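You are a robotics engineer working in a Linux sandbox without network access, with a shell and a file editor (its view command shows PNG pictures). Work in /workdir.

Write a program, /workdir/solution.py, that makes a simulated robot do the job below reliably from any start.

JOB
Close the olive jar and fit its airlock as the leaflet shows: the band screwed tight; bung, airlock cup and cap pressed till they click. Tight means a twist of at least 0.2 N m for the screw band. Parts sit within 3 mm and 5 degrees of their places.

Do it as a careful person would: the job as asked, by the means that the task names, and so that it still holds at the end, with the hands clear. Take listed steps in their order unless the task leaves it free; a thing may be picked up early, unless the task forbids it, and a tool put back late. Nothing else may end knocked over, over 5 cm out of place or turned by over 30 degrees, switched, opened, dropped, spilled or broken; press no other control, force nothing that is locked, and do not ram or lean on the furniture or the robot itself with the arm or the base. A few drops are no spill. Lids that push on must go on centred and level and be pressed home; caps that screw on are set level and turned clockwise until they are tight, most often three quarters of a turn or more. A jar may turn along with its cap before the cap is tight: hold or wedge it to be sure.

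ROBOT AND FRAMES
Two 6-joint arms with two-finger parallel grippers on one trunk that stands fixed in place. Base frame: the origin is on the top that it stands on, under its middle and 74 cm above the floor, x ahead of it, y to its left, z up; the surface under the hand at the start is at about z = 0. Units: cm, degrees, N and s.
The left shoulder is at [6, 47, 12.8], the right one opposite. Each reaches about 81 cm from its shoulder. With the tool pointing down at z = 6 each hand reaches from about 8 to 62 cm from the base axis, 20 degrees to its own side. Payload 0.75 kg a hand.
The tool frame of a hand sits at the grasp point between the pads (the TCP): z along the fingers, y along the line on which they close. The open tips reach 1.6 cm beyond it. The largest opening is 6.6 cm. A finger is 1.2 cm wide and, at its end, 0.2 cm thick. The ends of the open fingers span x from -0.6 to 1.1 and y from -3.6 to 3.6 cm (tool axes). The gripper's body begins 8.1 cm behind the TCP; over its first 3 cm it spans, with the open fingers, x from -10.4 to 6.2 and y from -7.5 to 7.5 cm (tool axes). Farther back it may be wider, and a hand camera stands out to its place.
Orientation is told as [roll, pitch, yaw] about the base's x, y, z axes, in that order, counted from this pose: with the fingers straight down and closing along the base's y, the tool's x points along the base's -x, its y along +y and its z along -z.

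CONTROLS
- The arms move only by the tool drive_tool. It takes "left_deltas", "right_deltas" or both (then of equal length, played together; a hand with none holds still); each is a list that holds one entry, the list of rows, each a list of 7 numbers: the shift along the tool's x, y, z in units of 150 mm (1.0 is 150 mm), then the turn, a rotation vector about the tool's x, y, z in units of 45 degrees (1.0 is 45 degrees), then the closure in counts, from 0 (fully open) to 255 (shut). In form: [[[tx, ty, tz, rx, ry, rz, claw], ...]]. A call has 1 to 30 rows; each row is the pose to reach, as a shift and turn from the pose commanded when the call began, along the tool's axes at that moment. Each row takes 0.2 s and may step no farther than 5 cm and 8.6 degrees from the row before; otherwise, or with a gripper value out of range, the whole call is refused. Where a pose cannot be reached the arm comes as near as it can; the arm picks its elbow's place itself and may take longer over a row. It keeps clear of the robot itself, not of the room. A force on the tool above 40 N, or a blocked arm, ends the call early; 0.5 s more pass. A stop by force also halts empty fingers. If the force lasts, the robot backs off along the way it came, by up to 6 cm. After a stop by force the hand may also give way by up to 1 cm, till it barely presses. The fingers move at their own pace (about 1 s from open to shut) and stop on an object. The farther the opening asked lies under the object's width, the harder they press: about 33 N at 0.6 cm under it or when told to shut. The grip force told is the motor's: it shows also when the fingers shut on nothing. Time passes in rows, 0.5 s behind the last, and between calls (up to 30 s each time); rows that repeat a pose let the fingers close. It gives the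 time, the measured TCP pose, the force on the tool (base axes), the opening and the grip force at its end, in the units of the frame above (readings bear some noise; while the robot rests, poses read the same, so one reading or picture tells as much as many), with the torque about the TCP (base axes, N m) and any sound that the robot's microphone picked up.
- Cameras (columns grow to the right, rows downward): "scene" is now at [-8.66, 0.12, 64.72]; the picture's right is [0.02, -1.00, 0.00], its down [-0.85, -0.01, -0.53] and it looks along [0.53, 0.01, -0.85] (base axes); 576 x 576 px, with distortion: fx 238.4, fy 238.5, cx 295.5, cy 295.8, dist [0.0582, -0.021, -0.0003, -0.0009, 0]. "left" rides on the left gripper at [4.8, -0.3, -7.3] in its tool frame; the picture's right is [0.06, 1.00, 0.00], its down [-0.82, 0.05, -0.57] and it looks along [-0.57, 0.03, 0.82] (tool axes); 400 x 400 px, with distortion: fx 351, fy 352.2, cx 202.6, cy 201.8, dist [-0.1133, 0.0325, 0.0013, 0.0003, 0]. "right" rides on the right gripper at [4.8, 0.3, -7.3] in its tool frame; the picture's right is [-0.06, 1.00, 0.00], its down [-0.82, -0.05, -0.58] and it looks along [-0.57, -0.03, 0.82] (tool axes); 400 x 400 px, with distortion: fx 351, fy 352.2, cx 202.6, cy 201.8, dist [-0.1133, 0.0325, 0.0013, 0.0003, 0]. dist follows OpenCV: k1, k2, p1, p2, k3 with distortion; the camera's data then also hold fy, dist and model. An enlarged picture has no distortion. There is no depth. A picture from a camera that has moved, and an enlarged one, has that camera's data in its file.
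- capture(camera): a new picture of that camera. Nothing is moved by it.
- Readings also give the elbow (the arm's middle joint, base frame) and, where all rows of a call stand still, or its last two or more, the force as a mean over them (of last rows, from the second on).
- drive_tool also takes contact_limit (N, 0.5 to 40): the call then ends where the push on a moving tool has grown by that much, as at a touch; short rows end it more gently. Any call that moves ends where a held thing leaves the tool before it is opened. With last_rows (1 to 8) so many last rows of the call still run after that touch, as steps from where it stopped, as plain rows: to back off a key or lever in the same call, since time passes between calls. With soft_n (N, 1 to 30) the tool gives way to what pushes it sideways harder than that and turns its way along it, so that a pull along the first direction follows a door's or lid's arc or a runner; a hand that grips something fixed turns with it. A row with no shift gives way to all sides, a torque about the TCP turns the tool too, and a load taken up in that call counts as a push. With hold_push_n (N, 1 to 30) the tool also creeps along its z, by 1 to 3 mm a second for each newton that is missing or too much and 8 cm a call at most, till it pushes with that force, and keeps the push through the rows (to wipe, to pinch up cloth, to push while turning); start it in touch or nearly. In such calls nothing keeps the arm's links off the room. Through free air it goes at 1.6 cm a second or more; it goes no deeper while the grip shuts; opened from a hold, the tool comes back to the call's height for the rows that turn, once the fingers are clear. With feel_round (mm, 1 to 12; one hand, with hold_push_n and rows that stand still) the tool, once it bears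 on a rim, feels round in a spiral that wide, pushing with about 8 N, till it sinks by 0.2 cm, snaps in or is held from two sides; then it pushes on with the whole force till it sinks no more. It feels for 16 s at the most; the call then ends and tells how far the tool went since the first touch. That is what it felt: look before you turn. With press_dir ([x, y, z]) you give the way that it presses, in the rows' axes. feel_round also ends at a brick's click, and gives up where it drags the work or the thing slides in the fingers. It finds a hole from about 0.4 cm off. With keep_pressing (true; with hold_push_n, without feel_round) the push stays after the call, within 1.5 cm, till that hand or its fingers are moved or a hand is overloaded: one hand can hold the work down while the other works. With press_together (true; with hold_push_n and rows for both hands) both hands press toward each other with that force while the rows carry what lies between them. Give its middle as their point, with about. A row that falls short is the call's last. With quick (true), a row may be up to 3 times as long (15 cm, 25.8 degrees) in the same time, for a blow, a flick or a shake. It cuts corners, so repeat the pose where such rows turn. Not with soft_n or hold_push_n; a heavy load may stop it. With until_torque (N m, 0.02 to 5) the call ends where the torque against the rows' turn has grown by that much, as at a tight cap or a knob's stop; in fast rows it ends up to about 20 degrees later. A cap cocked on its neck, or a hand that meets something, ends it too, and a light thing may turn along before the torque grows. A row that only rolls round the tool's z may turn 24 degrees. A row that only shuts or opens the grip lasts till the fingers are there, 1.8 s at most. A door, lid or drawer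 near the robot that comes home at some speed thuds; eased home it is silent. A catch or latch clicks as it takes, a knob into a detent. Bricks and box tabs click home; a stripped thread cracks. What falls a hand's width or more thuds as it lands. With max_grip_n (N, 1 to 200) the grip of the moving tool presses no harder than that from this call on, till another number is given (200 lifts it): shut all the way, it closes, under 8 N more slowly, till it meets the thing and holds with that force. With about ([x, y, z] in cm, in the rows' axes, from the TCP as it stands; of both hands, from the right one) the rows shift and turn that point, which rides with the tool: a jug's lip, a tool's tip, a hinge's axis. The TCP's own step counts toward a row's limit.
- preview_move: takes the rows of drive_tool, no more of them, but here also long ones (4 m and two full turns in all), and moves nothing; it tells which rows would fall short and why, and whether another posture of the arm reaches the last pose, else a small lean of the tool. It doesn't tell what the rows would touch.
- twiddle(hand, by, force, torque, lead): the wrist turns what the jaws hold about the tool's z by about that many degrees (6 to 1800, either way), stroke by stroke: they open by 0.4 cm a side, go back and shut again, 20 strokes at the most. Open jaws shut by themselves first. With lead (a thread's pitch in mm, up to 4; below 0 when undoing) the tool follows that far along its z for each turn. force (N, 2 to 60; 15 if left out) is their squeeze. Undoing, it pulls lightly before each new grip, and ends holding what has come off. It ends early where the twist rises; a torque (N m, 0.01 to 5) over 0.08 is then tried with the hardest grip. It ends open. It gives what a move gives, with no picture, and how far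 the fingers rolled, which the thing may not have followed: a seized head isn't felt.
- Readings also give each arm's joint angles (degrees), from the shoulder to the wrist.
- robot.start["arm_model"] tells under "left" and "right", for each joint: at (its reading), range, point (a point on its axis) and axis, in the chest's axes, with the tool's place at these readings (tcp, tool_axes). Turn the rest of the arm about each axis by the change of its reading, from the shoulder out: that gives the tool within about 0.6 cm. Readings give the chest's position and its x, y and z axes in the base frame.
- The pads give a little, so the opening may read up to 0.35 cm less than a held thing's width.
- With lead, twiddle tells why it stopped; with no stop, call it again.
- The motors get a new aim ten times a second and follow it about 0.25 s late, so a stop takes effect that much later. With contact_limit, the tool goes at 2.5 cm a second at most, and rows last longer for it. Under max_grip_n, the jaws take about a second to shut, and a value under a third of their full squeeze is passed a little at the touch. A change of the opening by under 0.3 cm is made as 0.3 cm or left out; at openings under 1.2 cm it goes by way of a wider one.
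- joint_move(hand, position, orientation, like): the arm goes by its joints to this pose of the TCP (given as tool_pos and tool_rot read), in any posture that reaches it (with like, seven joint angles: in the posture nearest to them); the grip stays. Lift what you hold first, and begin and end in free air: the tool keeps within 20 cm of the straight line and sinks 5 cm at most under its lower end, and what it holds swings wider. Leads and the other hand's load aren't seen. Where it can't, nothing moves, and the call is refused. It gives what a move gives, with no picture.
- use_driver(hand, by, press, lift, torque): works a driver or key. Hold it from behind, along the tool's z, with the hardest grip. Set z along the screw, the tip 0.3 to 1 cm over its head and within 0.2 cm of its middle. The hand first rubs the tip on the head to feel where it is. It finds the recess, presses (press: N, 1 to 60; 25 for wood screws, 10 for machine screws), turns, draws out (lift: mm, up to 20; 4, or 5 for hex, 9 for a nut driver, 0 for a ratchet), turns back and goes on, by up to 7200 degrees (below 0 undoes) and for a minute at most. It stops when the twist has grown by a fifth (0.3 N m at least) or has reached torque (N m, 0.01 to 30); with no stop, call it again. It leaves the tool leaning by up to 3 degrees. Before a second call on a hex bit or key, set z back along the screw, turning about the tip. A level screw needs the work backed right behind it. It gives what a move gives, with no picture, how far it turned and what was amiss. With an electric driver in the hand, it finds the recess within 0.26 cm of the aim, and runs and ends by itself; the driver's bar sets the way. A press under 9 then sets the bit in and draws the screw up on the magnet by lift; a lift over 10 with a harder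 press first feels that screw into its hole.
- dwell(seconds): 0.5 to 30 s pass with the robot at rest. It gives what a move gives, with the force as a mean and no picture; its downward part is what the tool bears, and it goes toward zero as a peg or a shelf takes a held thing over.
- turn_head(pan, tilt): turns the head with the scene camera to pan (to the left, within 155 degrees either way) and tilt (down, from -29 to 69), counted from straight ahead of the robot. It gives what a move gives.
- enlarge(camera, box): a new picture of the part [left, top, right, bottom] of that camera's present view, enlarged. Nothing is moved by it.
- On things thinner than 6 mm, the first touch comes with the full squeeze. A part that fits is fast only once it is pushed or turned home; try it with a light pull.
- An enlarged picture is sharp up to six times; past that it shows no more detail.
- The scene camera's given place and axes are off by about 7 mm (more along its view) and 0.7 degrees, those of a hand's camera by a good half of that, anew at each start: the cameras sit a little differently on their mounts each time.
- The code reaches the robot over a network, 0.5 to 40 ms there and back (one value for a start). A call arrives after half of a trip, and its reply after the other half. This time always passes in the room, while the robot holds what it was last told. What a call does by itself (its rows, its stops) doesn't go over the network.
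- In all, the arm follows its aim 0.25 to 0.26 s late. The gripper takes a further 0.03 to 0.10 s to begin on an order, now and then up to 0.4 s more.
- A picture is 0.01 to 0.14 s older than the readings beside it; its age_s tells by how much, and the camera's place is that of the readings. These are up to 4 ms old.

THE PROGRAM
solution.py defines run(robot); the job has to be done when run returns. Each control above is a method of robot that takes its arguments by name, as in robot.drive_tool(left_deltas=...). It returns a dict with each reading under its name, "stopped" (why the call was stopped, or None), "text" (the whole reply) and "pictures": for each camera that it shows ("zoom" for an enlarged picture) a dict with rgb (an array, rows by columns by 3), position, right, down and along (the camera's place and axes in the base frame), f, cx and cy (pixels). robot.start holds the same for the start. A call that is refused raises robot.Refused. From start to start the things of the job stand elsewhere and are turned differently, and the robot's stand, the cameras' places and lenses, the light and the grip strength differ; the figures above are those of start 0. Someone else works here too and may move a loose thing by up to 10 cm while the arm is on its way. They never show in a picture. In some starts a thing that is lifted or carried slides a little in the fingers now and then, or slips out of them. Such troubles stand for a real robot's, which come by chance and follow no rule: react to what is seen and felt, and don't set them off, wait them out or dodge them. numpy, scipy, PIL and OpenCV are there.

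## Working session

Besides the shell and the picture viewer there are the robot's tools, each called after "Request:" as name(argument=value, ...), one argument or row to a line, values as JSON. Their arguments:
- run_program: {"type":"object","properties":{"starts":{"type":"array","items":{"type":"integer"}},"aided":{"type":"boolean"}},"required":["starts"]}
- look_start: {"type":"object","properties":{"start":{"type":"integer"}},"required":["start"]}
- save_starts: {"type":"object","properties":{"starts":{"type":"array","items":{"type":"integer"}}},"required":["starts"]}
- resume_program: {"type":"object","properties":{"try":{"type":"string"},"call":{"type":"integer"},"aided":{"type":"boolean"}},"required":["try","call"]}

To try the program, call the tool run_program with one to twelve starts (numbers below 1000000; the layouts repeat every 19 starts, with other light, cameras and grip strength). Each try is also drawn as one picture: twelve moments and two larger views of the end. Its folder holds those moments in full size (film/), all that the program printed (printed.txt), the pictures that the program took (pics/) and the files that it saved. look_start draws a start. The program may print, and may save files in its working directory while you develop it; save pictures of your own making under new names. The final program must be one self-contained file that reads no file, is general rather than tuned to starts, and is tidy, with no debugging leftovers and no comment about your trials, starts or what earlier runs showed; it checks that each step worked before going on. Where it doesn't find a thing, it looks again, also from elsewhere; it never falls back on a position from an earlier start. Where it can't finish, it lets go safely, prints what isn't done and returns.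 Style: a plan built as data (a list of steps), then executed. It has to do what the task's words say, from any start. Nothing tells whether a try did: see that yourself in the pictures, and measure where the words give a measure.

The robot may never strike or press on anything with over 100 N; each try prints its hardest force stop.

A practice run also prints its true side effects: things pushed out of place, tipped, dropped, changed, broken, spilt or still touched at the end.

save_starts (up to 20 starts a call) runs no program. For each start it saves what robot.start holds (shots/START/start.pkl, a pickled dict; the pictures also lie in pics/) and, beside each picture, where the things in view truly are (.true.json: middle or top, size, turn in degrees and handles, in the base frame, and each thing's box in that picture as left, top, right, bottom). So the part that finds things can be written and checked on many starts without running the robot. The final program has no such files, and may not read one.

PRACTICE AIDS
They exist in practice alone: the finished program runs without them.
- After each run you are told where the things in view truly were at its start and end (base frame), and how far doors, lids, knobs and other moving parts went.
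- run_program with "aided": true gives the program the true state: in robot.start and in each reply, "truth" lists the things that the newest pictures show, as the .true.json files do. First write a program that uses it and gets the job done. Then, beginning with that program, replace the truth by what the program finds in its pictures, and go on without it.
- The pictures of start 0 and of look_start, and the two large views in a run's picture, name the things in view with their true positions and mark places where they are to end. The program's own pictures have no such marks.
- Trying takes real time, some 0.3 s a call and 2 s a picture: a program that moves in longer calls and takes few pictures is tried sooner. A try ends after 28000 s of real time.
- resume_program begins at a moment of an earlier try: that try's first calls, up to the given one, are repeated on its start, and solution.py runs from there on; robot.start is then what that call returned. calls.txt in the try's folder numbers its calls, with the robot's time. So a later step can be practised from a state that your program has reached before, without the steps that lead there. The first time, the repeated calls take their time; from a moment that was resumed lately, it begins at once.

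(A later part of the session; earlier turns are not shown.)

```bash
cd /workdir && cat src/h_job.py | sed -n 1,360p
```

```text
# ---------------------------------------------------------------- the job

IN_VIEW = np.array([-1.0, 0.0, 7.5])    # where in the tool's frame an empty hand has what it looks at
TILTS = range(-40, 51, 5)               # how far the tool can lean just above the table
PLACE_LIMIT = 0.27                      # how far from its place a part may end
STROKE, SCREW_PUSH, SCREW_TORQUE, THREAD = 100.0, 10.0, 0.28, 450.0
JAR_RANGE = 53.5                        # how far from a shoulder the jar may stand for a hand to work upright on it
TROUBLES, KNOCKS = 24, 6                # after so many of either the job is given up


def backed(pose, distance):
    """The pose drawn back along the line of sight of the hand's camera."""
    return pose[0] - distance * pose[1] @ (-0.57, 0.0, 0.82), pose[1]


def stack_height(names):
    """How high the jar stands with those parts on it."""
    return max([SHAPES["jar"].height] + [PARTS[name].top for name in names])


def resting(body, slant):
    """The body set on the table at a slant, under where it is."""
    laid = Body(body.parts, SHAPES[body.name].foot_height(slant) * UP, slanted(slant, bearing(body.axis)))
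    return laid.moved(flat(body.middle - laid.middle))


class Job:
    def __init__(self, robot):
        self.link = Link(robot)
        self.hands = self.link.hands
        self.room = Room(self.hands)
        self.hold = None                # how the part in hand is held
        self.clicks = {}                # for each part brought to the jar: the clicks that had been heard till then
        self.descents, self.searches = 0, 0     # counted so that no two go the same way
        self.pushed = False             # whether the jar has been slid nearer; then a cm more is allowed it
        self.turned = 0.0               # how far the band has been turned
        self.sightings = {}             # where each hand last saw the jar, for their readings differ
        self.offsets = {}               # how far each seated part is off the axis of what it sits on

    @property
    def jar(self):
        return self.room.things["jar"]

    def seat(self, part):
        return Body(((part.name, 0.0),), self.jar.at(part.seat))

    def stack(self, *names, proud=0.0):
        """The named things as they stand on the jar, the last of them so much above its seat."""
        feet = [(PARTS[name].seat if name in PARTS else 0.0) + proud * (name == names[-1]) for name in names]
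        return Body(tuple(zip(names, feet)), self.jar.pos)

    def nearest(self, point):
        return sorted(self.hands, key=lambda hand: np.linalg.norm(hand.shoulder - point))

    def remoteness(self, point):
        return min(sideways(hand.shoulder - point) for hand in self.hands)

    # -- choosing hands and grasps

    def grasp(self, hand, part, body, pitch, rise=5.0, spare=3.0, margin=0.0, suit=lambda axes: True):
        """The best tool axes that suit for holding the part at a pitch where the body is, or None."""
        best, most = None, -np.inf
        first = bearing(body.axis if sideways(body.axis) > 0.02 else body.pos - hand.shoulder)
        for azimuth in first + np.arange(0, 360, 180 if sideways(body.axis) > 0.4 else 15):
            axes = body.frame() @ tool_axes(azimuth, pitch)
            poses = [part.pose(body, axes, clear) for clear in (0.0, rise / 2, rise)]
            if any(hand.inverse(*pose, spare + hand.caution) is None for pose in poses[::-2]):
                continue
            joints = hand.inverse(*poses[0])
            touched = (part.name, None if body.loose else "jar")
            free = min(self.room.clearance(hand, pose, part.gape(body), touched, margin=margin) for pose in poses)
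            merit = min(free, 4.0) - 0.005 * abs(joints[5]) - 0.02 * abs(joints[3])
            if free > SAFE and merit > most and suit(axes):
                best, most = axes, merit
        return best

    def lookouts(self, hand, part, axes, margin=0.0):
        """Free poses near the jar from which the camera sees the jar's top past the held part."""
        x, y, z = part.past
        for at in ((x, y, z), (x, -y, z + 1.0), (x + 1.0, y / 2 + 2.0, z - 2.0), (x + 1.0, -y / 2 - 2.0, z - 2.0)):
            pose = hand.reaching(self.jar.at(self.room.stack_top), axes, at)
            if self.room.clearance(hand, pose, part.width, load=hand.load, margin=margin) > SAFE:
                yield pose

    def ways_to_seat(self, part):
        """Hands, pitches and tool axes with which the part can be set in its place, the best first.

        Ways that stretch an arm count only where there are no others."""
        def way(hand, pitch, spare):
            return hand, pitch, self.grasp(hand, part, self.seat(part), pitch, part.entry - part.seat + 2.0, spare,
                                           suit=lambda axes: any(self.lookouts(hand, part, axes, 0.5)))

        for spare in (4.0, 3.0, 2.0, 1.0, 0.0):
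            ways = [way(hand, pitch, spare) for pitch in part.pitches for hand in self.nearest(self.jar.pos)]
            if ways := [found for found in ways if found[2] is not None]:
                return ways
        raise Trouble(f"no hand can reach the place of the {part.name}")

    def free_spots(self, body, slant):
        """Ways to set the body on the table at a slant, clear of everything, the roomiest first."""
        grid = np.array([(x, y, 0.0) for x in range(9, 47, 3) for y in range(-36, 37, 3)])
        gaps = self.room.gaps(grid, [body.name])
        merit = np.minimum(gaps, 13.0) - 0.04 * np.linalg.norm(grid - body.middle, axis=1)
        for spot in grid[[i for i in np.argsort(-merit) if gaps[i] > 5.5]]:
            for azimuth in range(0, 360, 30 if slant else 360):
                yield resting(replace(body, axis=slanted(90.0, azimuth)), slant).moved_to(spot)

    def way_down(self, part, body, holders, takers=()):
        """How one of the holders, as (hand, pitch), can set the body down: as nearly as usual as may be, and where
        one of the takers can grasp it."""
        usual = SHAPES[part.name].rests[0]
        for slant in sorted(range(0, 181, 5), key=lambda degrees: abs(degrees - usual - 1)):
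            able = [(hand, pitch) for hand, pitch in holders
                    if any(TILTS[0] <= (pitch + side * slant + 180) % 360 - 180 <= TILTS[-1] for side in (1, -1))]
            for spot in self.free_spots(body, slant) if able else ():
                grasps = (self.grasp(hand, part, spot, pitch, spare=4.5, margin=1.0) for hand, pitch in takers)
                if not takers or any(axes is not None for axes in grasps):
                    for hand, pitch in able[:8]:
                        axes = self.grasp(hand, part, spot, pitch)
                        if axes is not None:
                            return hand, pitch, spot, axes
            if able and takers:
                break
        raise Trouble(f"no hand can bring the {part.name} to a better place")

    def ways_to_lift(self, body, margin):
        """For each hand and pitch with which the body can be taken as it lies: the tool axes."""
        hold = PARTS[body.name].suiting(body)
        pitches = dict.fromkeys((tilt + side * round(body.slant) + 180) % 360 - 180
                                for tilt in sorted(TILTS, key=abs) for side in (1, -1))
        grasps = {(hand, pitch): self.grasp(hand, hold, body, pitch, margin=margin)
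                  for pitch in pitches for hand in self.hands}
        return {holder: axes for holder, axes in grasps.items() if axes is not None}

    def way_to_screw(self, part):
        """The hand and the tool axes at the start of a stroke, tilted and turned aside as little as may be."""
        seat = self.seat(part).moved(part.short * UP)
        for tilt, aside in sorted(product(range(0, 45, 2), range(-90, 91, 30)), key=lambda w: w[0] + 0.1 * abs(w[1])):
            for hand in self.nearest(seat.pos):
                middle = bearing(seat.pos - hand.shoulder) + aside
                stroke = [tool_axes(middle + share * STROKE, tilt) for share in (0.5, 0.0, -0.5)]
                poses = [part.pose(seat, axes, clear) for axes in stroke for clear in (0.0, 3.0)]
                if all(hand.inverse(*pose, 2.3 + hand.caution / 2) is not None
                       and self.room.clearance(hand, pose, touched=["jar"]) > SAFE for pose in poses):
                    return hand, stroke[0]
        raise Trouble(f"no hand can turn the {part.name}")

    def way_to_push(self, margin):
        """A hand, its poses and the goal for a push low on the glass that brings the jar nearer, or None.

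        The outer face of an open finger pushes; it looks a little forward, for the finger is a wedge."""
        def cost(way):
            crowding = max(radius + 4.5 - rest.gaps(here + way[None])[0], 0.0)
            length = max(0.1 * sideways(way), 0.6 * sideways(way) - 2.0)
            return max(self.remoteness(here + way), JAR_RANGE - 2.2) + length + 0.4 * crowding

        here, radius, rest = flat(self.jar.pos), SHAPES["glass"].radius, copy(self.room)
        rest.things = {name: body for name, body in self.room.things.items() if name != "jar"}
        least = min(radius + 1.0, rest.gaps(here[None])[0] - 0.3)
        ways = [far * heading(azimuth) for far in range(3, 14) for azimuth in range(0, 360, 10)]
        ways = [way for way in ways if self.remoteness(here + way) < self.remoteness(here) - 1.0
                and rest.gaps(np.linspace(here, here + way, 8)).min() > least]
        for way, hand, side, tilt in product(sorted(ways, key=cost), self.hands, (1, -1), (60, 70)):
            axes = tool_axes(bearing(way) - 72.0 * side, tilt)
            touch = here - radius * unit(way) + 6.0 * UP - axes @ (0.0, 4.2 * side, -0.9)
            poses = [(touch + far * unit(way), axes) for far in np.linspace(-3.0, sideways(way) + 0.3, 4)]
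            if all(hand.inverse(*pose, 2.5) is not None and rest.clearance(hand, pose, margin=margin) > SAFE
                   for pose in poses):
                return hand, poses, here + way
        return None

    # -- getting about

    def travel(self, hand, goal):
        for other in self.hands:
            if other is not hand:
                self.park(other)
        high = hand.reaching(goal[0] + 2.0 * UP, goal[1])
        hand.play(self.room.route(hand, high) + line(high, (goal[0], high[1]), 0.8))

    def park(self, hand):
        if not hand.parked:
            hand.play(self.room.route(hand, hand.home))

    # -- looking

    def head_charts(self, places):
        """Charts of the whole table and of the parts of it round the places."""
        whole = View(self.link.picture("scene"))
        whole.white = table_white(whole)
        boxes = [frame_round(whole.project([(x, y, 0.0)]), whole.size, 200) for x, y in places]
        return [Chart(whole)] + [Chart(View(self.link.picture("scene", box), whole.white)) for box in boxes]

    def hand_charts(self, places):
        """Charts of the table round the places, one after the other, as a hand sees it from high above."""
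        for place in (np.array([x, y, 0.0]) for x, y in places):
            hand = self.nearest(place)[0]
            way, poses = flat(place - hand.shoulder), []
            for out in np.clip(sideways(way) - np.array([2.0, 9.0, 16.0]), 22.0, 42.0):
                tilt = np.degrees(np.arctan2(sideways(way) - out + 5.0, 35.0)) - 17.0
                poses.append((flat(hand.shoulder) + out * unit(way) + 30.0 * UP, tool_axes(bearing(way), tilt)))
            hand.claw = 0.0
            self.travel(hand, max(poses, key=lambda pose: min(self.room.clearance(hand, pose), 2 * SAFE)))
            yield Chart(hand.view())

    def survey(self):
        """Chart the table from the head: the jar, the things in the way and the parts that lie loose."""
        for hand in self.hands:
            self.park(hand)
        whole, *near = self.head_charts([(24.0, y) for y in (0.0, 28.0, -28.0)])
        known = [flat(self.jar.pos)] if self.room.things else []
        nearby = [place + far * heading(a) for place in known for far in (4.5, 9.0) for a in range(0, 360, 40)]
        from_above = (([chart], known) for chart in self.hand_charts([(25, 0), (40, 10), (40, -10)]))
        for charts, places in chain([([whole, *near], known), ([whole], nearby)], from_above):
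            jars = [jar for chart in charts for jar in chart.jars(places) if self.room.on_table(jar.pos, 6.0)]
            if jars:
                break
        else:
            raise Trouble("the jar is not to be seen")
        jar = max(jars, key=lambda body: body.support)
        self.sightings = {hand: pos for hand, pos in self.sightings.items() if sideways(pos - jar.pos) < 2.5}
        holders = [column for chart in near for column in chart.holder() if self.room.on_table(column, 2.0)]
        self.room.fixtures = np.reshape(whole.leaflet() + holders, (-1, 4))
        self.room.things = {"jar": jar}
        self.room.things.update(sorted_out([body for chart in near for body in chart.parts(PARTS, self.room)]))

    def find(self, name):
        """Where the part lies; if that is not known, the head looks to the table's ends and the hands all over it.

        What turns up in such a search is charted once more from above."""
        def charts():
            yield from self.head_charts([*product((6, 48), (30, -30)), (30, 58), (30, -58)])[1:]
            self.searches += 1
            places = np.array([1.4 * self.jar.pos[:2], *product((14, 42), (12, -12, 30, -30))])
            yield from self.hand_charts(places + 3.0 * heading(137.5 * self.searches)[:2])

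        for chart in charts() if name not in self.room.things else ():
            seen = chart.parts(ORDER[ORDER.index(name):], self.room)
            self.room.things = {**sorted_out(seen), **self.room.things}
            if name in self.room.things:
                above = next(self.hand_charts([self.room.things[name].middle[:2]]))
                self.room.things.update(sorted_out(above.parts([name], self.room)))
                break
        if name not in self.room.things:
            self.room.in_vain.clear()
            raise Trouble(f"the {name} is nowhere to be seen")
        return self.room.things[name]

    @staticmethod
    def sight(hand, body, reach, lean):
        """Measure a body near where it is expected, and what the hand holds, in one picture; gives body and view."""
        points = [spread(body.hull(), 0.8 * reach + 0.2)] + ([spread(hand.held.hull(), 0.5)] if hand.load else [])
        view = hand.view(np.vstack(points))
        held = [hand.refit_load(view)] if hand.load else []
        seen = fit(view, body, reach, min(0.6 * reach, 1.0), lean, held)
        if body.name == "jar" and reach >= 1.0:
            seen = off_thread(view, seen, lean, held)
        elif len(body.parts) > 1 and lean > 1.0 and seen.support < 0.7:
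            guesses = [body.moved(0.0, turn(4.0 * heading(a)), body.at(body.span[1])) for a in range(0, 360, 90)]
            other = max((fit(view, guess, reach, 0.6, lean, held) for guess in guesses), key=lambda found: found.credit)
            seen = other if other.credit > seen.credit + 0.15 else seen
        return seen, view

    def note_jar(self, hand, stack):
        """Take the jar's place from a sighting of what is stacked on it, and the tool's lean from its axis."""
        self.jar.pos = self.sightings[hand] = hand.level(stack).pos
        return replace(stack, pos=self.jar.pos, axis=UP)

    def recognise(self, hand, body):
        """A part as a first close look shows it, which may be elsewhere or the other way round than was thought."""
        seen, view = self.sight(hand, body, 3.0, 4.0 if body.loose and not body.upset else 5.0)
        if seen.lying:
            hinge = unit(np.cross(UP, seen.axis))
            guesses = [seen.moved(0.0, turn(end * UP) @ turn(dip * hinge)) for end in (0, 180) for dip in (0, 7, -7)]
            seen = max((fit(view, guess, 2.5, 0.7, 4.0) for guess in guesses),
                       key=lambda found: found.credit + 3.0 * fill(view, found) + 0.09 * found.axis @ seen.axis)
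        elif body.loose and (seen.support < 0.75 or seen.detail < 0.5):
            seen = second_guess(view, seen)
        if not body.loose and seen.support < 0.75:
            guesses = [seen.moved(step) for step in spread(np.zeros(3), 0.8)]
            seen = max([seen] + [fit(view, guess, 1.5, 1.0, 5.0) for guess in guesses], key=lambda found: found.credit)
        if body.loose and (seen.support < 0.75 or seen.detail < 0.5):
            charted = Chart(hand.view()).parts([body.name], self.room)
            sightings = [(seen, view)] + [self.sight(hand, other, 1.5, 4.0) for other in charted]
            seen = max(sightings, key=lambda s: s[0].credit + fill(s[1], s[0]) + 0.1 * (s[0] is seen))[0]
        return confirmed(seen, 0.55)

    def hover(self, hand, body, pose_over, within):
        """Look and move until the hand waits at its pose over the body; gives the body as last seen."""
        for reach in (1.2, 0.6, 0.6, 0.6):
            hand.settle(*pose_over(body), within / 2)
            body = confirmed(self.sight(hand, body, reach, 1.0)[0])
            if sideways(pose_over(body)[0] - hand.pos) < within:
                break
        return body

    def gauge(self, hand, part):
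        """The part as it is on the jar, how far that is from its seat and how far from upright.

        A held part that should be well under its seat has slid up between the fingers.  What it sits on is measured
        in the same picture, if that shows well; a part that then seems to be under its seat is nearer than it seems."""
        if hand.load and (sunk := self.seat(part).pos[2] - hand.held.pos[2]) > 0.5:
            hand.held = hand.held.moved((sunk + part.short) * UP)
        body, stack = hand.held or self.seat(part), self.stack(*part.sits_on)
        view = hand.view(np.vstack([spread(body.hull(), 0.8 if hand.load else 1.5), spread(stack.hull(), 0.5)]))
        if hand.load:
            body = hand.refit_load(view, [stack])
        else:
            raised = body.moved((part.entry - part.seat) * UP)
            guesses = [body, raised] + [raised.moved(0.0, turn(20.0 * heading(a))) for a in range(0, 360, 90)]
            body = best_fit(view, guesses, 0.8, 12.0, [stack])
            body.support *= fill(view, body, [stack]) > 0.4
        seen = fit(view, stack, 0.5, 0.3, 0.5, [body])
        if seen.support > 0.7 and fill(view, seen, [body]) > 0.7:
            stack, ray = seen, body.middle - view.eye
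            body = body.moved(ray * max(stack.at(part.seat)[2] - body.pos[2], 0.0) / min(ray[2], -1.0))
        return body, body.pos - stack.at(part.seat), angle(body.axis, stack.axis)

    def come_over(self, part):
        """Have an empty hand look down on a part's place on the jar from close by."""
        hand = min(self.hands, key=lambda near: np.linalg.norm(near.pos - self.jar.at(part.top)))
        if hand.axes[2, 2] < -0.8 and np.linalg.norm(hand.pos - self.jar.at(part.top)) < 10.0:
            hand.stroke(*hand.pose)
            return hand
        hand = self.nearest(self.jar.pos)[0]
        self.jar.pos, height = self.sightings.get(hand, self.jar.pos), max(part.top, self.room.stack_top)
        axes = hand.reaching(self.jar.at(height + 8.0), tool_axes(bearing(self.jar.pos - hand.shoulder), 15.0))[1]
        self.travel(hand, hand.reaching(self.jar.at(height), axes, IN_VIEW))
        for reach in (2.5, 0.8):
            seen, view = self.sight(hand, self.stack(*part.sits_on, part.name), reach, 0.05)
            if seen.support < 0.6:
                stacks = (self.stack(*part.sits_on, part.name, proud=0.9), self.stack(*part.sits_on))
                raised, bare = (fit(view, stack, reach, 1.0, 0.05) for stack in stacks)
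                seen = max(seen, raised, bare, key=lambda stack: stack.support - 0.15 * (stack is bare))
            self.note_jar(hand, confirmed(seen, 0.25))
            if reach > 1.0:
                hand.settle(self.jar.at(height + 4.0), axes, 0.3)
        return hand

    def in_place(self, part):
        """Whether the part is where it belongs; if it lies askew on the jar, the room is told so."""
        body, miss, slant = self.gauge(self.come_over(part), part)
        if body.support > 0.5:
            if miss[2] < part.proud and sideways(miss) < part.astray and slant < part.askew:
                self.offsets[part.name] = flat(miss)
                return True
            self.room.things.setdefault(part.name, body)
        return False

    # -- handling a part

    def take(self, hand, part, axes):
        """Pick the part up and give it as it lay; gives None if it lies otherwise than was thought."""
        body = self.room.things[part.name]
        rise = body.hull()[:, 2].max() - body.at(part.pinch)[2] + part.bite + 0.7
        hand.claw = 255.0 * (1 - part.gape(body) / FULL_OPENING)
        looks = [hand.reaching(body.at(part.pinch), axes, far * IN_VIEW + (rise - 1.5) * UP) for far in (1, 0.7, 0.4)]
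        self.travel(hand, max(looks, key=lambda pose: min(self.room.clearance(hand, pose), SAFE)))
```

```bash
cd /workdir && cat src/h_job.py | sed -n 360,680p
```

```text
        self.travel(hand, max(looks, key=lambda pose: min(self.room.clearance(hand, pose), SAFE)))
        usual = body.loose and not body.upset
        for reach in (None, 1.0, 0.6, 0.6, 0.6):
            before = body
            body = self.sight(hand, body, reach, reach if usual else 5.0)[0] if reach else self.recognise(hand, body)
            if angle(body.axis, before.axis) > 25.0 or sideways(body.middle - before.middle) > 3.0:
                self.room.things[part.name] = resting(body, body.rest) if body.loose and body.rest is not None else body
                return None
            usual &= body.rest is not None
            self.room.things[part.name] = body = hand.level(confirmed(body)) if usual else confirmed(body)
            if body.lying:
                axes = turn((bearing(body.axis) - bearing(before.axis)) * UP) @ axes
            goal = part.pose(body, axes)[0]
            if reach and sideways(goal - hand.pos) < 0.13 and np.linalg.norm(turn_vector(axes @ hand.axes.T)) < 2.0:
                break
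            hand.stroke(*part.pose(body, axes, rise))
        hand.shift(goal + 0.15 * UP - hand.pos, 0.6)
        hand.grip(0.0, part.force)
        if hand.opening < 0.5 * part.width - 0.2:
            raise Trouble(f"the fingers have missed the {part.name}")
        hand.held, self.hold = body, part
        del self.room.things[part.name]
        self.room.in_vain.clear()
        hand.shift(5.0 * UP)
        hand.refit_load(hand.view(spread(hand.held.hull(), 0.9)))
        return body

    @staticmethod
    def carrying(hand, body, axes, clear=0.0):
        """The pose near the given axes that brings the held part to where the body is, raised by clear."""
        axes = turn(swing(axes @ hand.load.axis, body.axis)) @ axes
        return body.pos - axes @ hand.load.pos + clear * UP, axes

    def set_down(self, hand, part, spot, axes):
        """Put the held part on the table; a flat one that comes down on its edge is drawn along until it lies.

        If it has slid up between the fingers, their tips are the first to come down."""
        shape, (pos, axes) = SHAPES[part.name], self.carrying(hand, spot, axes)
        table = spot.pos[2] - shape.foot_height(spot.slant)
        pos[2] = max(pos[2], table - FINGER_TIP * axes[2, 2])
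        self.travel(hand, (pos + 4.0 * UP, axes))
        hand.settle(pos + 1.5 * UP, axes, 0.5, contact_limit=20.0)
        way = [(pos - 0.8 * UP, axes)]
        if shape.radius > 0.75 * shape.height and 20.0 < spot.slant < 115.0:
            back = -heading(bearing(spot.axis))
            sink = shape.foot_height(spot.slant) + part.pinch * (spot.axis[2] - 1.0) - 0.3
            way = [(pos + 0.7 * UP, axes), (pos + 2.5 * back - 0.7 * UP, axes),
                   (pos + 4.0 * back - sink * UP, turn(swing(axes[:, 2], -UP) / 2) @ axes)]
        for pose in way:
            for _ in range(2):
                stopped = hand.play(line(hand.pose, pose, 0.3), contact_limit=8.0)["stopped"]
                if not stopped or hand.pos[2] < pos[2] + 0.7:
                    break
        self.room.things[part.name] = resting(hand.held, spot.slant)
        hand.let_go(2.2)
        hand.shift(6.0 * UP)

    def relay(self, wanted):
        """Bring a part nearer to being seated: right way up, or within reach of a hand that can seat it.

        If no hand can get at it, a part that lies in the way is moved, or else the fingers go in very close."""
        neighbours = [(other, 0.0) for name, other in self.room.things.items() if name in PARTS and other.loose
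                      and 0.0 < sideways(other.middle - wanted.middle) < 8.0]
        for body, margin in [(wanted, 0.0), *neighbours, (wanted, -0.6), (wanted, -1.3)]:
            if grasps := self.ways_to_lift(body, margin):
                break
        else:
            raise Trouble(f"no hand can get at the {wanted.name}")
        hold = PARTS[body.name].suiting(body)
        takers = [] if body.upset else [way[:2] for way in self.ways_to_seat(hold)[:6]]
        hand, pitch, spot, axes = self.way_down(hold, body, grasps, takers)
        if lay := self.take(hand, hold, grasps[hand, pitch]):
            table = lay.loose * (lay.pos[2] - resting(lay, lay.slant).pos[2])
            self.set_down(hand, hold, spot.moved(table * UP), axes)
            if body.upset:
                self.survey()

    def fetch(self, part):
        """Take the part with a grasp that can seat it, by way of other places if need be; gives hand and axes."""
        for _ in range(7):
            body = self.find(part.name)
            self.room.in_vain.append(body.middle)
            ways = [] if body.upset else self.ways_to_seat(part)
            ways = ((hand, self.grasp(hand, part, body, pitch), axes) for hand, pitch, axes in ways)
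            hand, axes, seat_axes = next((way for way in ways if way[1] is not None), (None, None, None))
            if not hand:
                self.relay(body)
            elif self.take(hand, part, axes):
                return hand, seat_axes
        raise Trouble(f"no grasp can seat the {part.name}")

    def approach(self, hand, part, axes):
        """Bring the held part near the jar and find the jar's top; a doubtful sighting calls for another."""
        self.jar.pos = self.sightings.get(hand, self.jar.pos)
        for pose, reach in zip(self.lookouts(hand, part, axes), (3.0, 5.0, 3.0, 5.0)):
            self.travel(hand, pose)
            seen = self.sight(hand, self.stack(*part.sits_on), reach, 1.5)[0]
            if seen.support > 0.55:
                expected, self.jar.pos = self.jar.pos, hand.level(seen).pos
                if seen.support > 0.75 or np.linalg.norm(self.jar.pos - expected) < 2.0:
                    return
        raise Trouble(f"the place of the {part.name} is not to be seen")

    def align(self, hand, part, axes, bias):
        """Bring the held part into line just above its entry, less a bias; gives how far it is above its seat."""
        stack = self.stack(*part.sits_on)
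        hand.settle(*backed(self.carrying(hand, stack, axes, part.entry + part.look[0]), part.look[1]), 0.2)
        stack, view = self.sight(hand, stack, 1.0, 1.5)
        mate = refine(view, replace(confirmed(stack), parts=stack.parts[-1:]), 0.05,
                      [hand.held, replace(stack, parts=stack.parts[:-1])][:len(stack.parts)], (0.3, 0.3, 0.01))
        offset = np.clip(flat(mate.pos - stack.pos), -0.15, 0.15) - bias
        stack = hand.level(stack)
        for within in np.linspace(0.07, 0.16, 7):
            hand.settle(*self.carrying(hand, stack.moved(offset), axes, part.entry + part.hover), 0.05)
            stack = self.note_jar(hand, confirmed(self.sight(hand, stack, 0.4, 0.1)[0], 0.4))
            miss = hand.held.pos - stack.at(part.seat) - offset
            if sideways(miss) < within:
                break
        if sideways(miss) > 0.5:
            raise Trouble(f"the {part.name} does not come into line with its place")
        return miss[2]

    def insert(self, part):
        """Fetch a part, lower it into its place and let go of it.

        If it ends off the axis, the next aim allows for that; if it catches on a rim, the next aim is a new one."""
        hand, axes = self.fetch(part)
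        self.clicks[part.name] = self.link.clicks
        self.room.stack_top = stack_height(ORDER[:ORDER.index(part.name)])
        self.approach(hand, part, axes)
        grasp, bias = hand.load, np.zeros(3)
        for _ in range(6):
            self.descents += 1
            hand.bear_down(self.align(hand, part, axes, bias) - part.short, part.push)
            _, miss, slant = self.gauge(hand, part)
            hand.ease()
            if miss[2] > part.proud and part.feel:
                hand.feel(part.feel)
                _, miss, slant = self.gauge(hand, part)
            if miss[2] < part.proud and sideways(miss) < part.play and slant < part.askew + 5.0:
                hand.let_go(part.release)
                self.room.stack_top = max(self.room.stack_top, part.top)
                hand.shift((self.jar.at(self.room.stack_top)[2] + 1.5 - hand.fingers().middle[2]) * UP, 0.8)
                return
            bias = bias + 0.7 * flat(miss) if miss[2] < part.proud else 0.09 * heading(137.5 * self.descents)
            hand.shift((part.entry + 1.5 - part.seat - miss[2]) * UP, 0.8)
            if angle(grasp.axis, hand.load.axis) > 20.0 or (hand.load.pos - grasp.pos) @ grasp.axis > 0.7:
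                break
        raise Trouble(f"the {part.name} does not go into its place")

    def press(self, hand, body, spot, opening, force, drag=None):
        """Press with the finger tips on a spot, told in the body's frame, and drag it if told how.

        Gives whether the tips stayed on the spot."""
        axes = hand.axes

        def pose_over(target, clear=1.5):
            return target.pos + target.frame() @ spot + clear * UP - FINGER_TIP * axes[:, 2], axes

        hand.grip(opening)
        body = self.hover(hand, body, pose_over, 0.12)
        hand.bear_down(hand.pos[2] - pose_over(body, -0.2)[0][2], force)
        stayed = hand.pos[2] > pose_over(body, -0.6)[0][2]
        if drag:
            drag()
        hand.ease()
        hand.shift(2.0 * UP, 0.8)
        hand.stroke(*pose_over(body, 2.5))
        return stayed

    def bring_near(self):
        """If the jar stands too far out, slide it nearer, for it is too heavy to lift."""
        for _ in range(4):
            if self.remoteness(self.jar.pos) < JAR_RANGE + self.pushed:
                return
            way = self.way_to_push(2.0) or self.way_to_push(0.0)
            if not way:
                return
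            hand, poses, goal = way
            hand.claw = 0.0
            self.travel(hand, poses[0])
            hand.play(line(poses[0], poses[-1], 0.5))
            hand.play(line(hand.pose, poses[0], 1.0))
            self.jar.pos, self.sightings, self.pushed = goal, {}, True
            self.survey()

    # -- the steps of the plan

    def put(self, part):
        """Set a part in its place, unless it is there."""
        if part.name not in self.clicks or part.name in self.room.things or not self.in_place(part):
            self.turned = 0.0
            self.insert(part)
            if not self.in_place(part):
                raise Trouble(f"the {part.name} does not lie in its place")

    def flatten(self, part):
        """Press a part down, then again where it stands high; where it rides on the rim it is dragged off it."""
        hand, top = self.come_over(part), SHAPES[part.name].height * UP
        self.press(hand, self.seat(part), top, part.tips, 12.0)
        for force in (8.0, 10.0, 12.0, 14.0, None):
            body, _, slant = self.gauge(hand, part)
            if confirmed(body) and slant < (1.5 if force else 3.0):
                return
            if force:
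                low = unit(flat(body.axis))
                drag = partial(hand.shift, 0.05 * force * low, 0.1) if slant > 4.5 else None
                self.press(hand, body, top - part.aside * low, 0.0, force, drag)
                hand.grip(part.tips)
        self.room.things[part.name] = body
        self.insert(part)
        raise Trouble(f"the {part.name} had to be set in anew")

    def centre(self, part):
        """Drag a part until it hangs near the jar's axis and near that of the stack, which is a little off it.

        Little of the part shows, so the hand aims by the stack."""
        hand, stack = self.come_over(part), self.stack(*part.sits_on)
        offset = self.offsets[part.sits_on[0]]
        offset = unit(offset) * min(sideways(offset), 0.15)
        for limit in np.linspace(0.7 * PLACE_LIMIT, PLACE_LIMIT, 8):
            stack, view = self.sight(hand, stack, 0.6, 1.5)
            seat = Body(((part.name, 0.0),), confirmed(stack).at(part.seat), stack.axis)
            miss = flat(confirmed(fit(view, seat, 0.6, 0.05, 0.05, [stack])).pos - seat.pos)
            if max(sideways(miss), sideways(miss + offset)) < limit:
                return
            stack, way = self.note_jar(hand, stack), -miss - offset / 2
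            low_corner = 0.5 * np.tanh(-20.0 * hand.axes[2, 0]) * hand.axes[:, 0]
            self.press(hand, stack, part.top * UP + miss + way / 2 - low_corner, 0.0, 1.0, partial(hand.nudge, way))
        raise Trouble(f"the {part.name} hangs off the axis")

    def click(self, part):
        """Press a part until its click is heard, harder after each press that did not slide off."""
        force, top = 8.0, SHAPES[part.name].height * UP
        while self.link.clicks == self.clicks[part.name]:
            if force > 26.0:
                raise Trouble(f"the {part.name} does not click")
            force += 3.5 if self.press(self.come_over(part), self.seat(part), top, part.tips, force) else 1.0

    def screw(self, part):
        """Turn the band clockwise, stroke by stroke, pressing the jar on the table so that it stays put.

        It is tight when it has gone down its thread and a fresh stroke meets the torque at once."""
        hand, axes = self.way_to_screw(part)
        self.jar.pos = self.sightings.get(hand, self.jar.pos)
        body = self.seat(part).moved(part.short * UP)
        hand.claw = 0.0
        self.travel(hand, hand.reaching(body.middle, axes, IN_VIEW))
        body = hand.level(confirmed(self.sight(hand, body, 2.5, 3.0)[0]))
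        for _ in range(15):
            hand.play(line(hand.pose, part.pose(body, axes, 3.0), 3.0))
            body = self.hover(hand, body, lambda band: part.pose(band, axes, 2.2), 0.15)
            hand.bear_down(hand.pos[2] - part.pose(body, axes)[0][2])
            hand.grip(0.0)
            hand.bear_down(0.0, SCREW_PUSH)
            went, resisted = hand.twist(body.at(part.pinch), STROKE, SCREW_TORQUE)
            self.turned += went
            hand.ease()
            hand.grip(FULL_OPENING)
            hand.shift(3.0 * UP, 0.8)
            if resisted and went < 20.0 and self.turned > THREAD:
                return
        raise Trouble(f"the {part.name} does not get tight")

    # -- running the plan

    def withdraw(self):
        """Get the hands clear and empty."""
        for hand in self.hands:
            if not hand.parked and self.room.things:
                hand.retreat()
            if hand.load:
                with suppress(Trouble):
                    hand.refit_load(hand.view(spread(hand.held.hull(), 2.0)))
                pitch = round(np.degrees(np.arctan2(-hand.load.axis[0], -hand.load.axis[2])))
                self.set_down(hand, self.hold, *self.way_down(self.hold, hand.held, [(hand, pitch)])[2:])

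    def start_afresh(self, plan, step):
        """Chart the table anew; gives the step that puts the part now due, or an earlier one that has come off."""
        self.withdraw()
        self.survey()
        for hand in self.hands:
            if not hand.calibrated:
                hand.calibrate()
        self.bring_near()
        due = ORDER.index(plan[step][1])
        while due and ORDER[due - 1] in self.room.things and not self.in_place(PARTS[ORDER[due - 1]]):
            due -= 1
        return plan.index(("put", ORDER[due]))

    def execute(self, plan):
        """Work through the steps, starting afresh after each trouble; gives those that are not done."""
        step = 0
        for _ in range(TROUBLES):
            try:
                step = self.start_afresh(plan, step)
                for action, name in plan[step:]:
                    getattr(self, action)(PARTS[name])
                    step += 1
                break
            except Trouble as trouble:
                print(f"{' '.join(plan[step])}: {trouble}")
                if self.link.knocks >= KNOCKS:
                    break
        for _ in range(4):
            try:
                self.withdraw()
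                for hand in self.hands:
                    self.park(hand)
                break
            except Trouble as trouble:
                print(f"withdrawing: {trouble}")
        return plan[step:]


def run(robot):
    left = Job(robot).execute(PLAN)
    print("not done: " + ", ".join(" ".join(step) for step in left) if left else "done")
```

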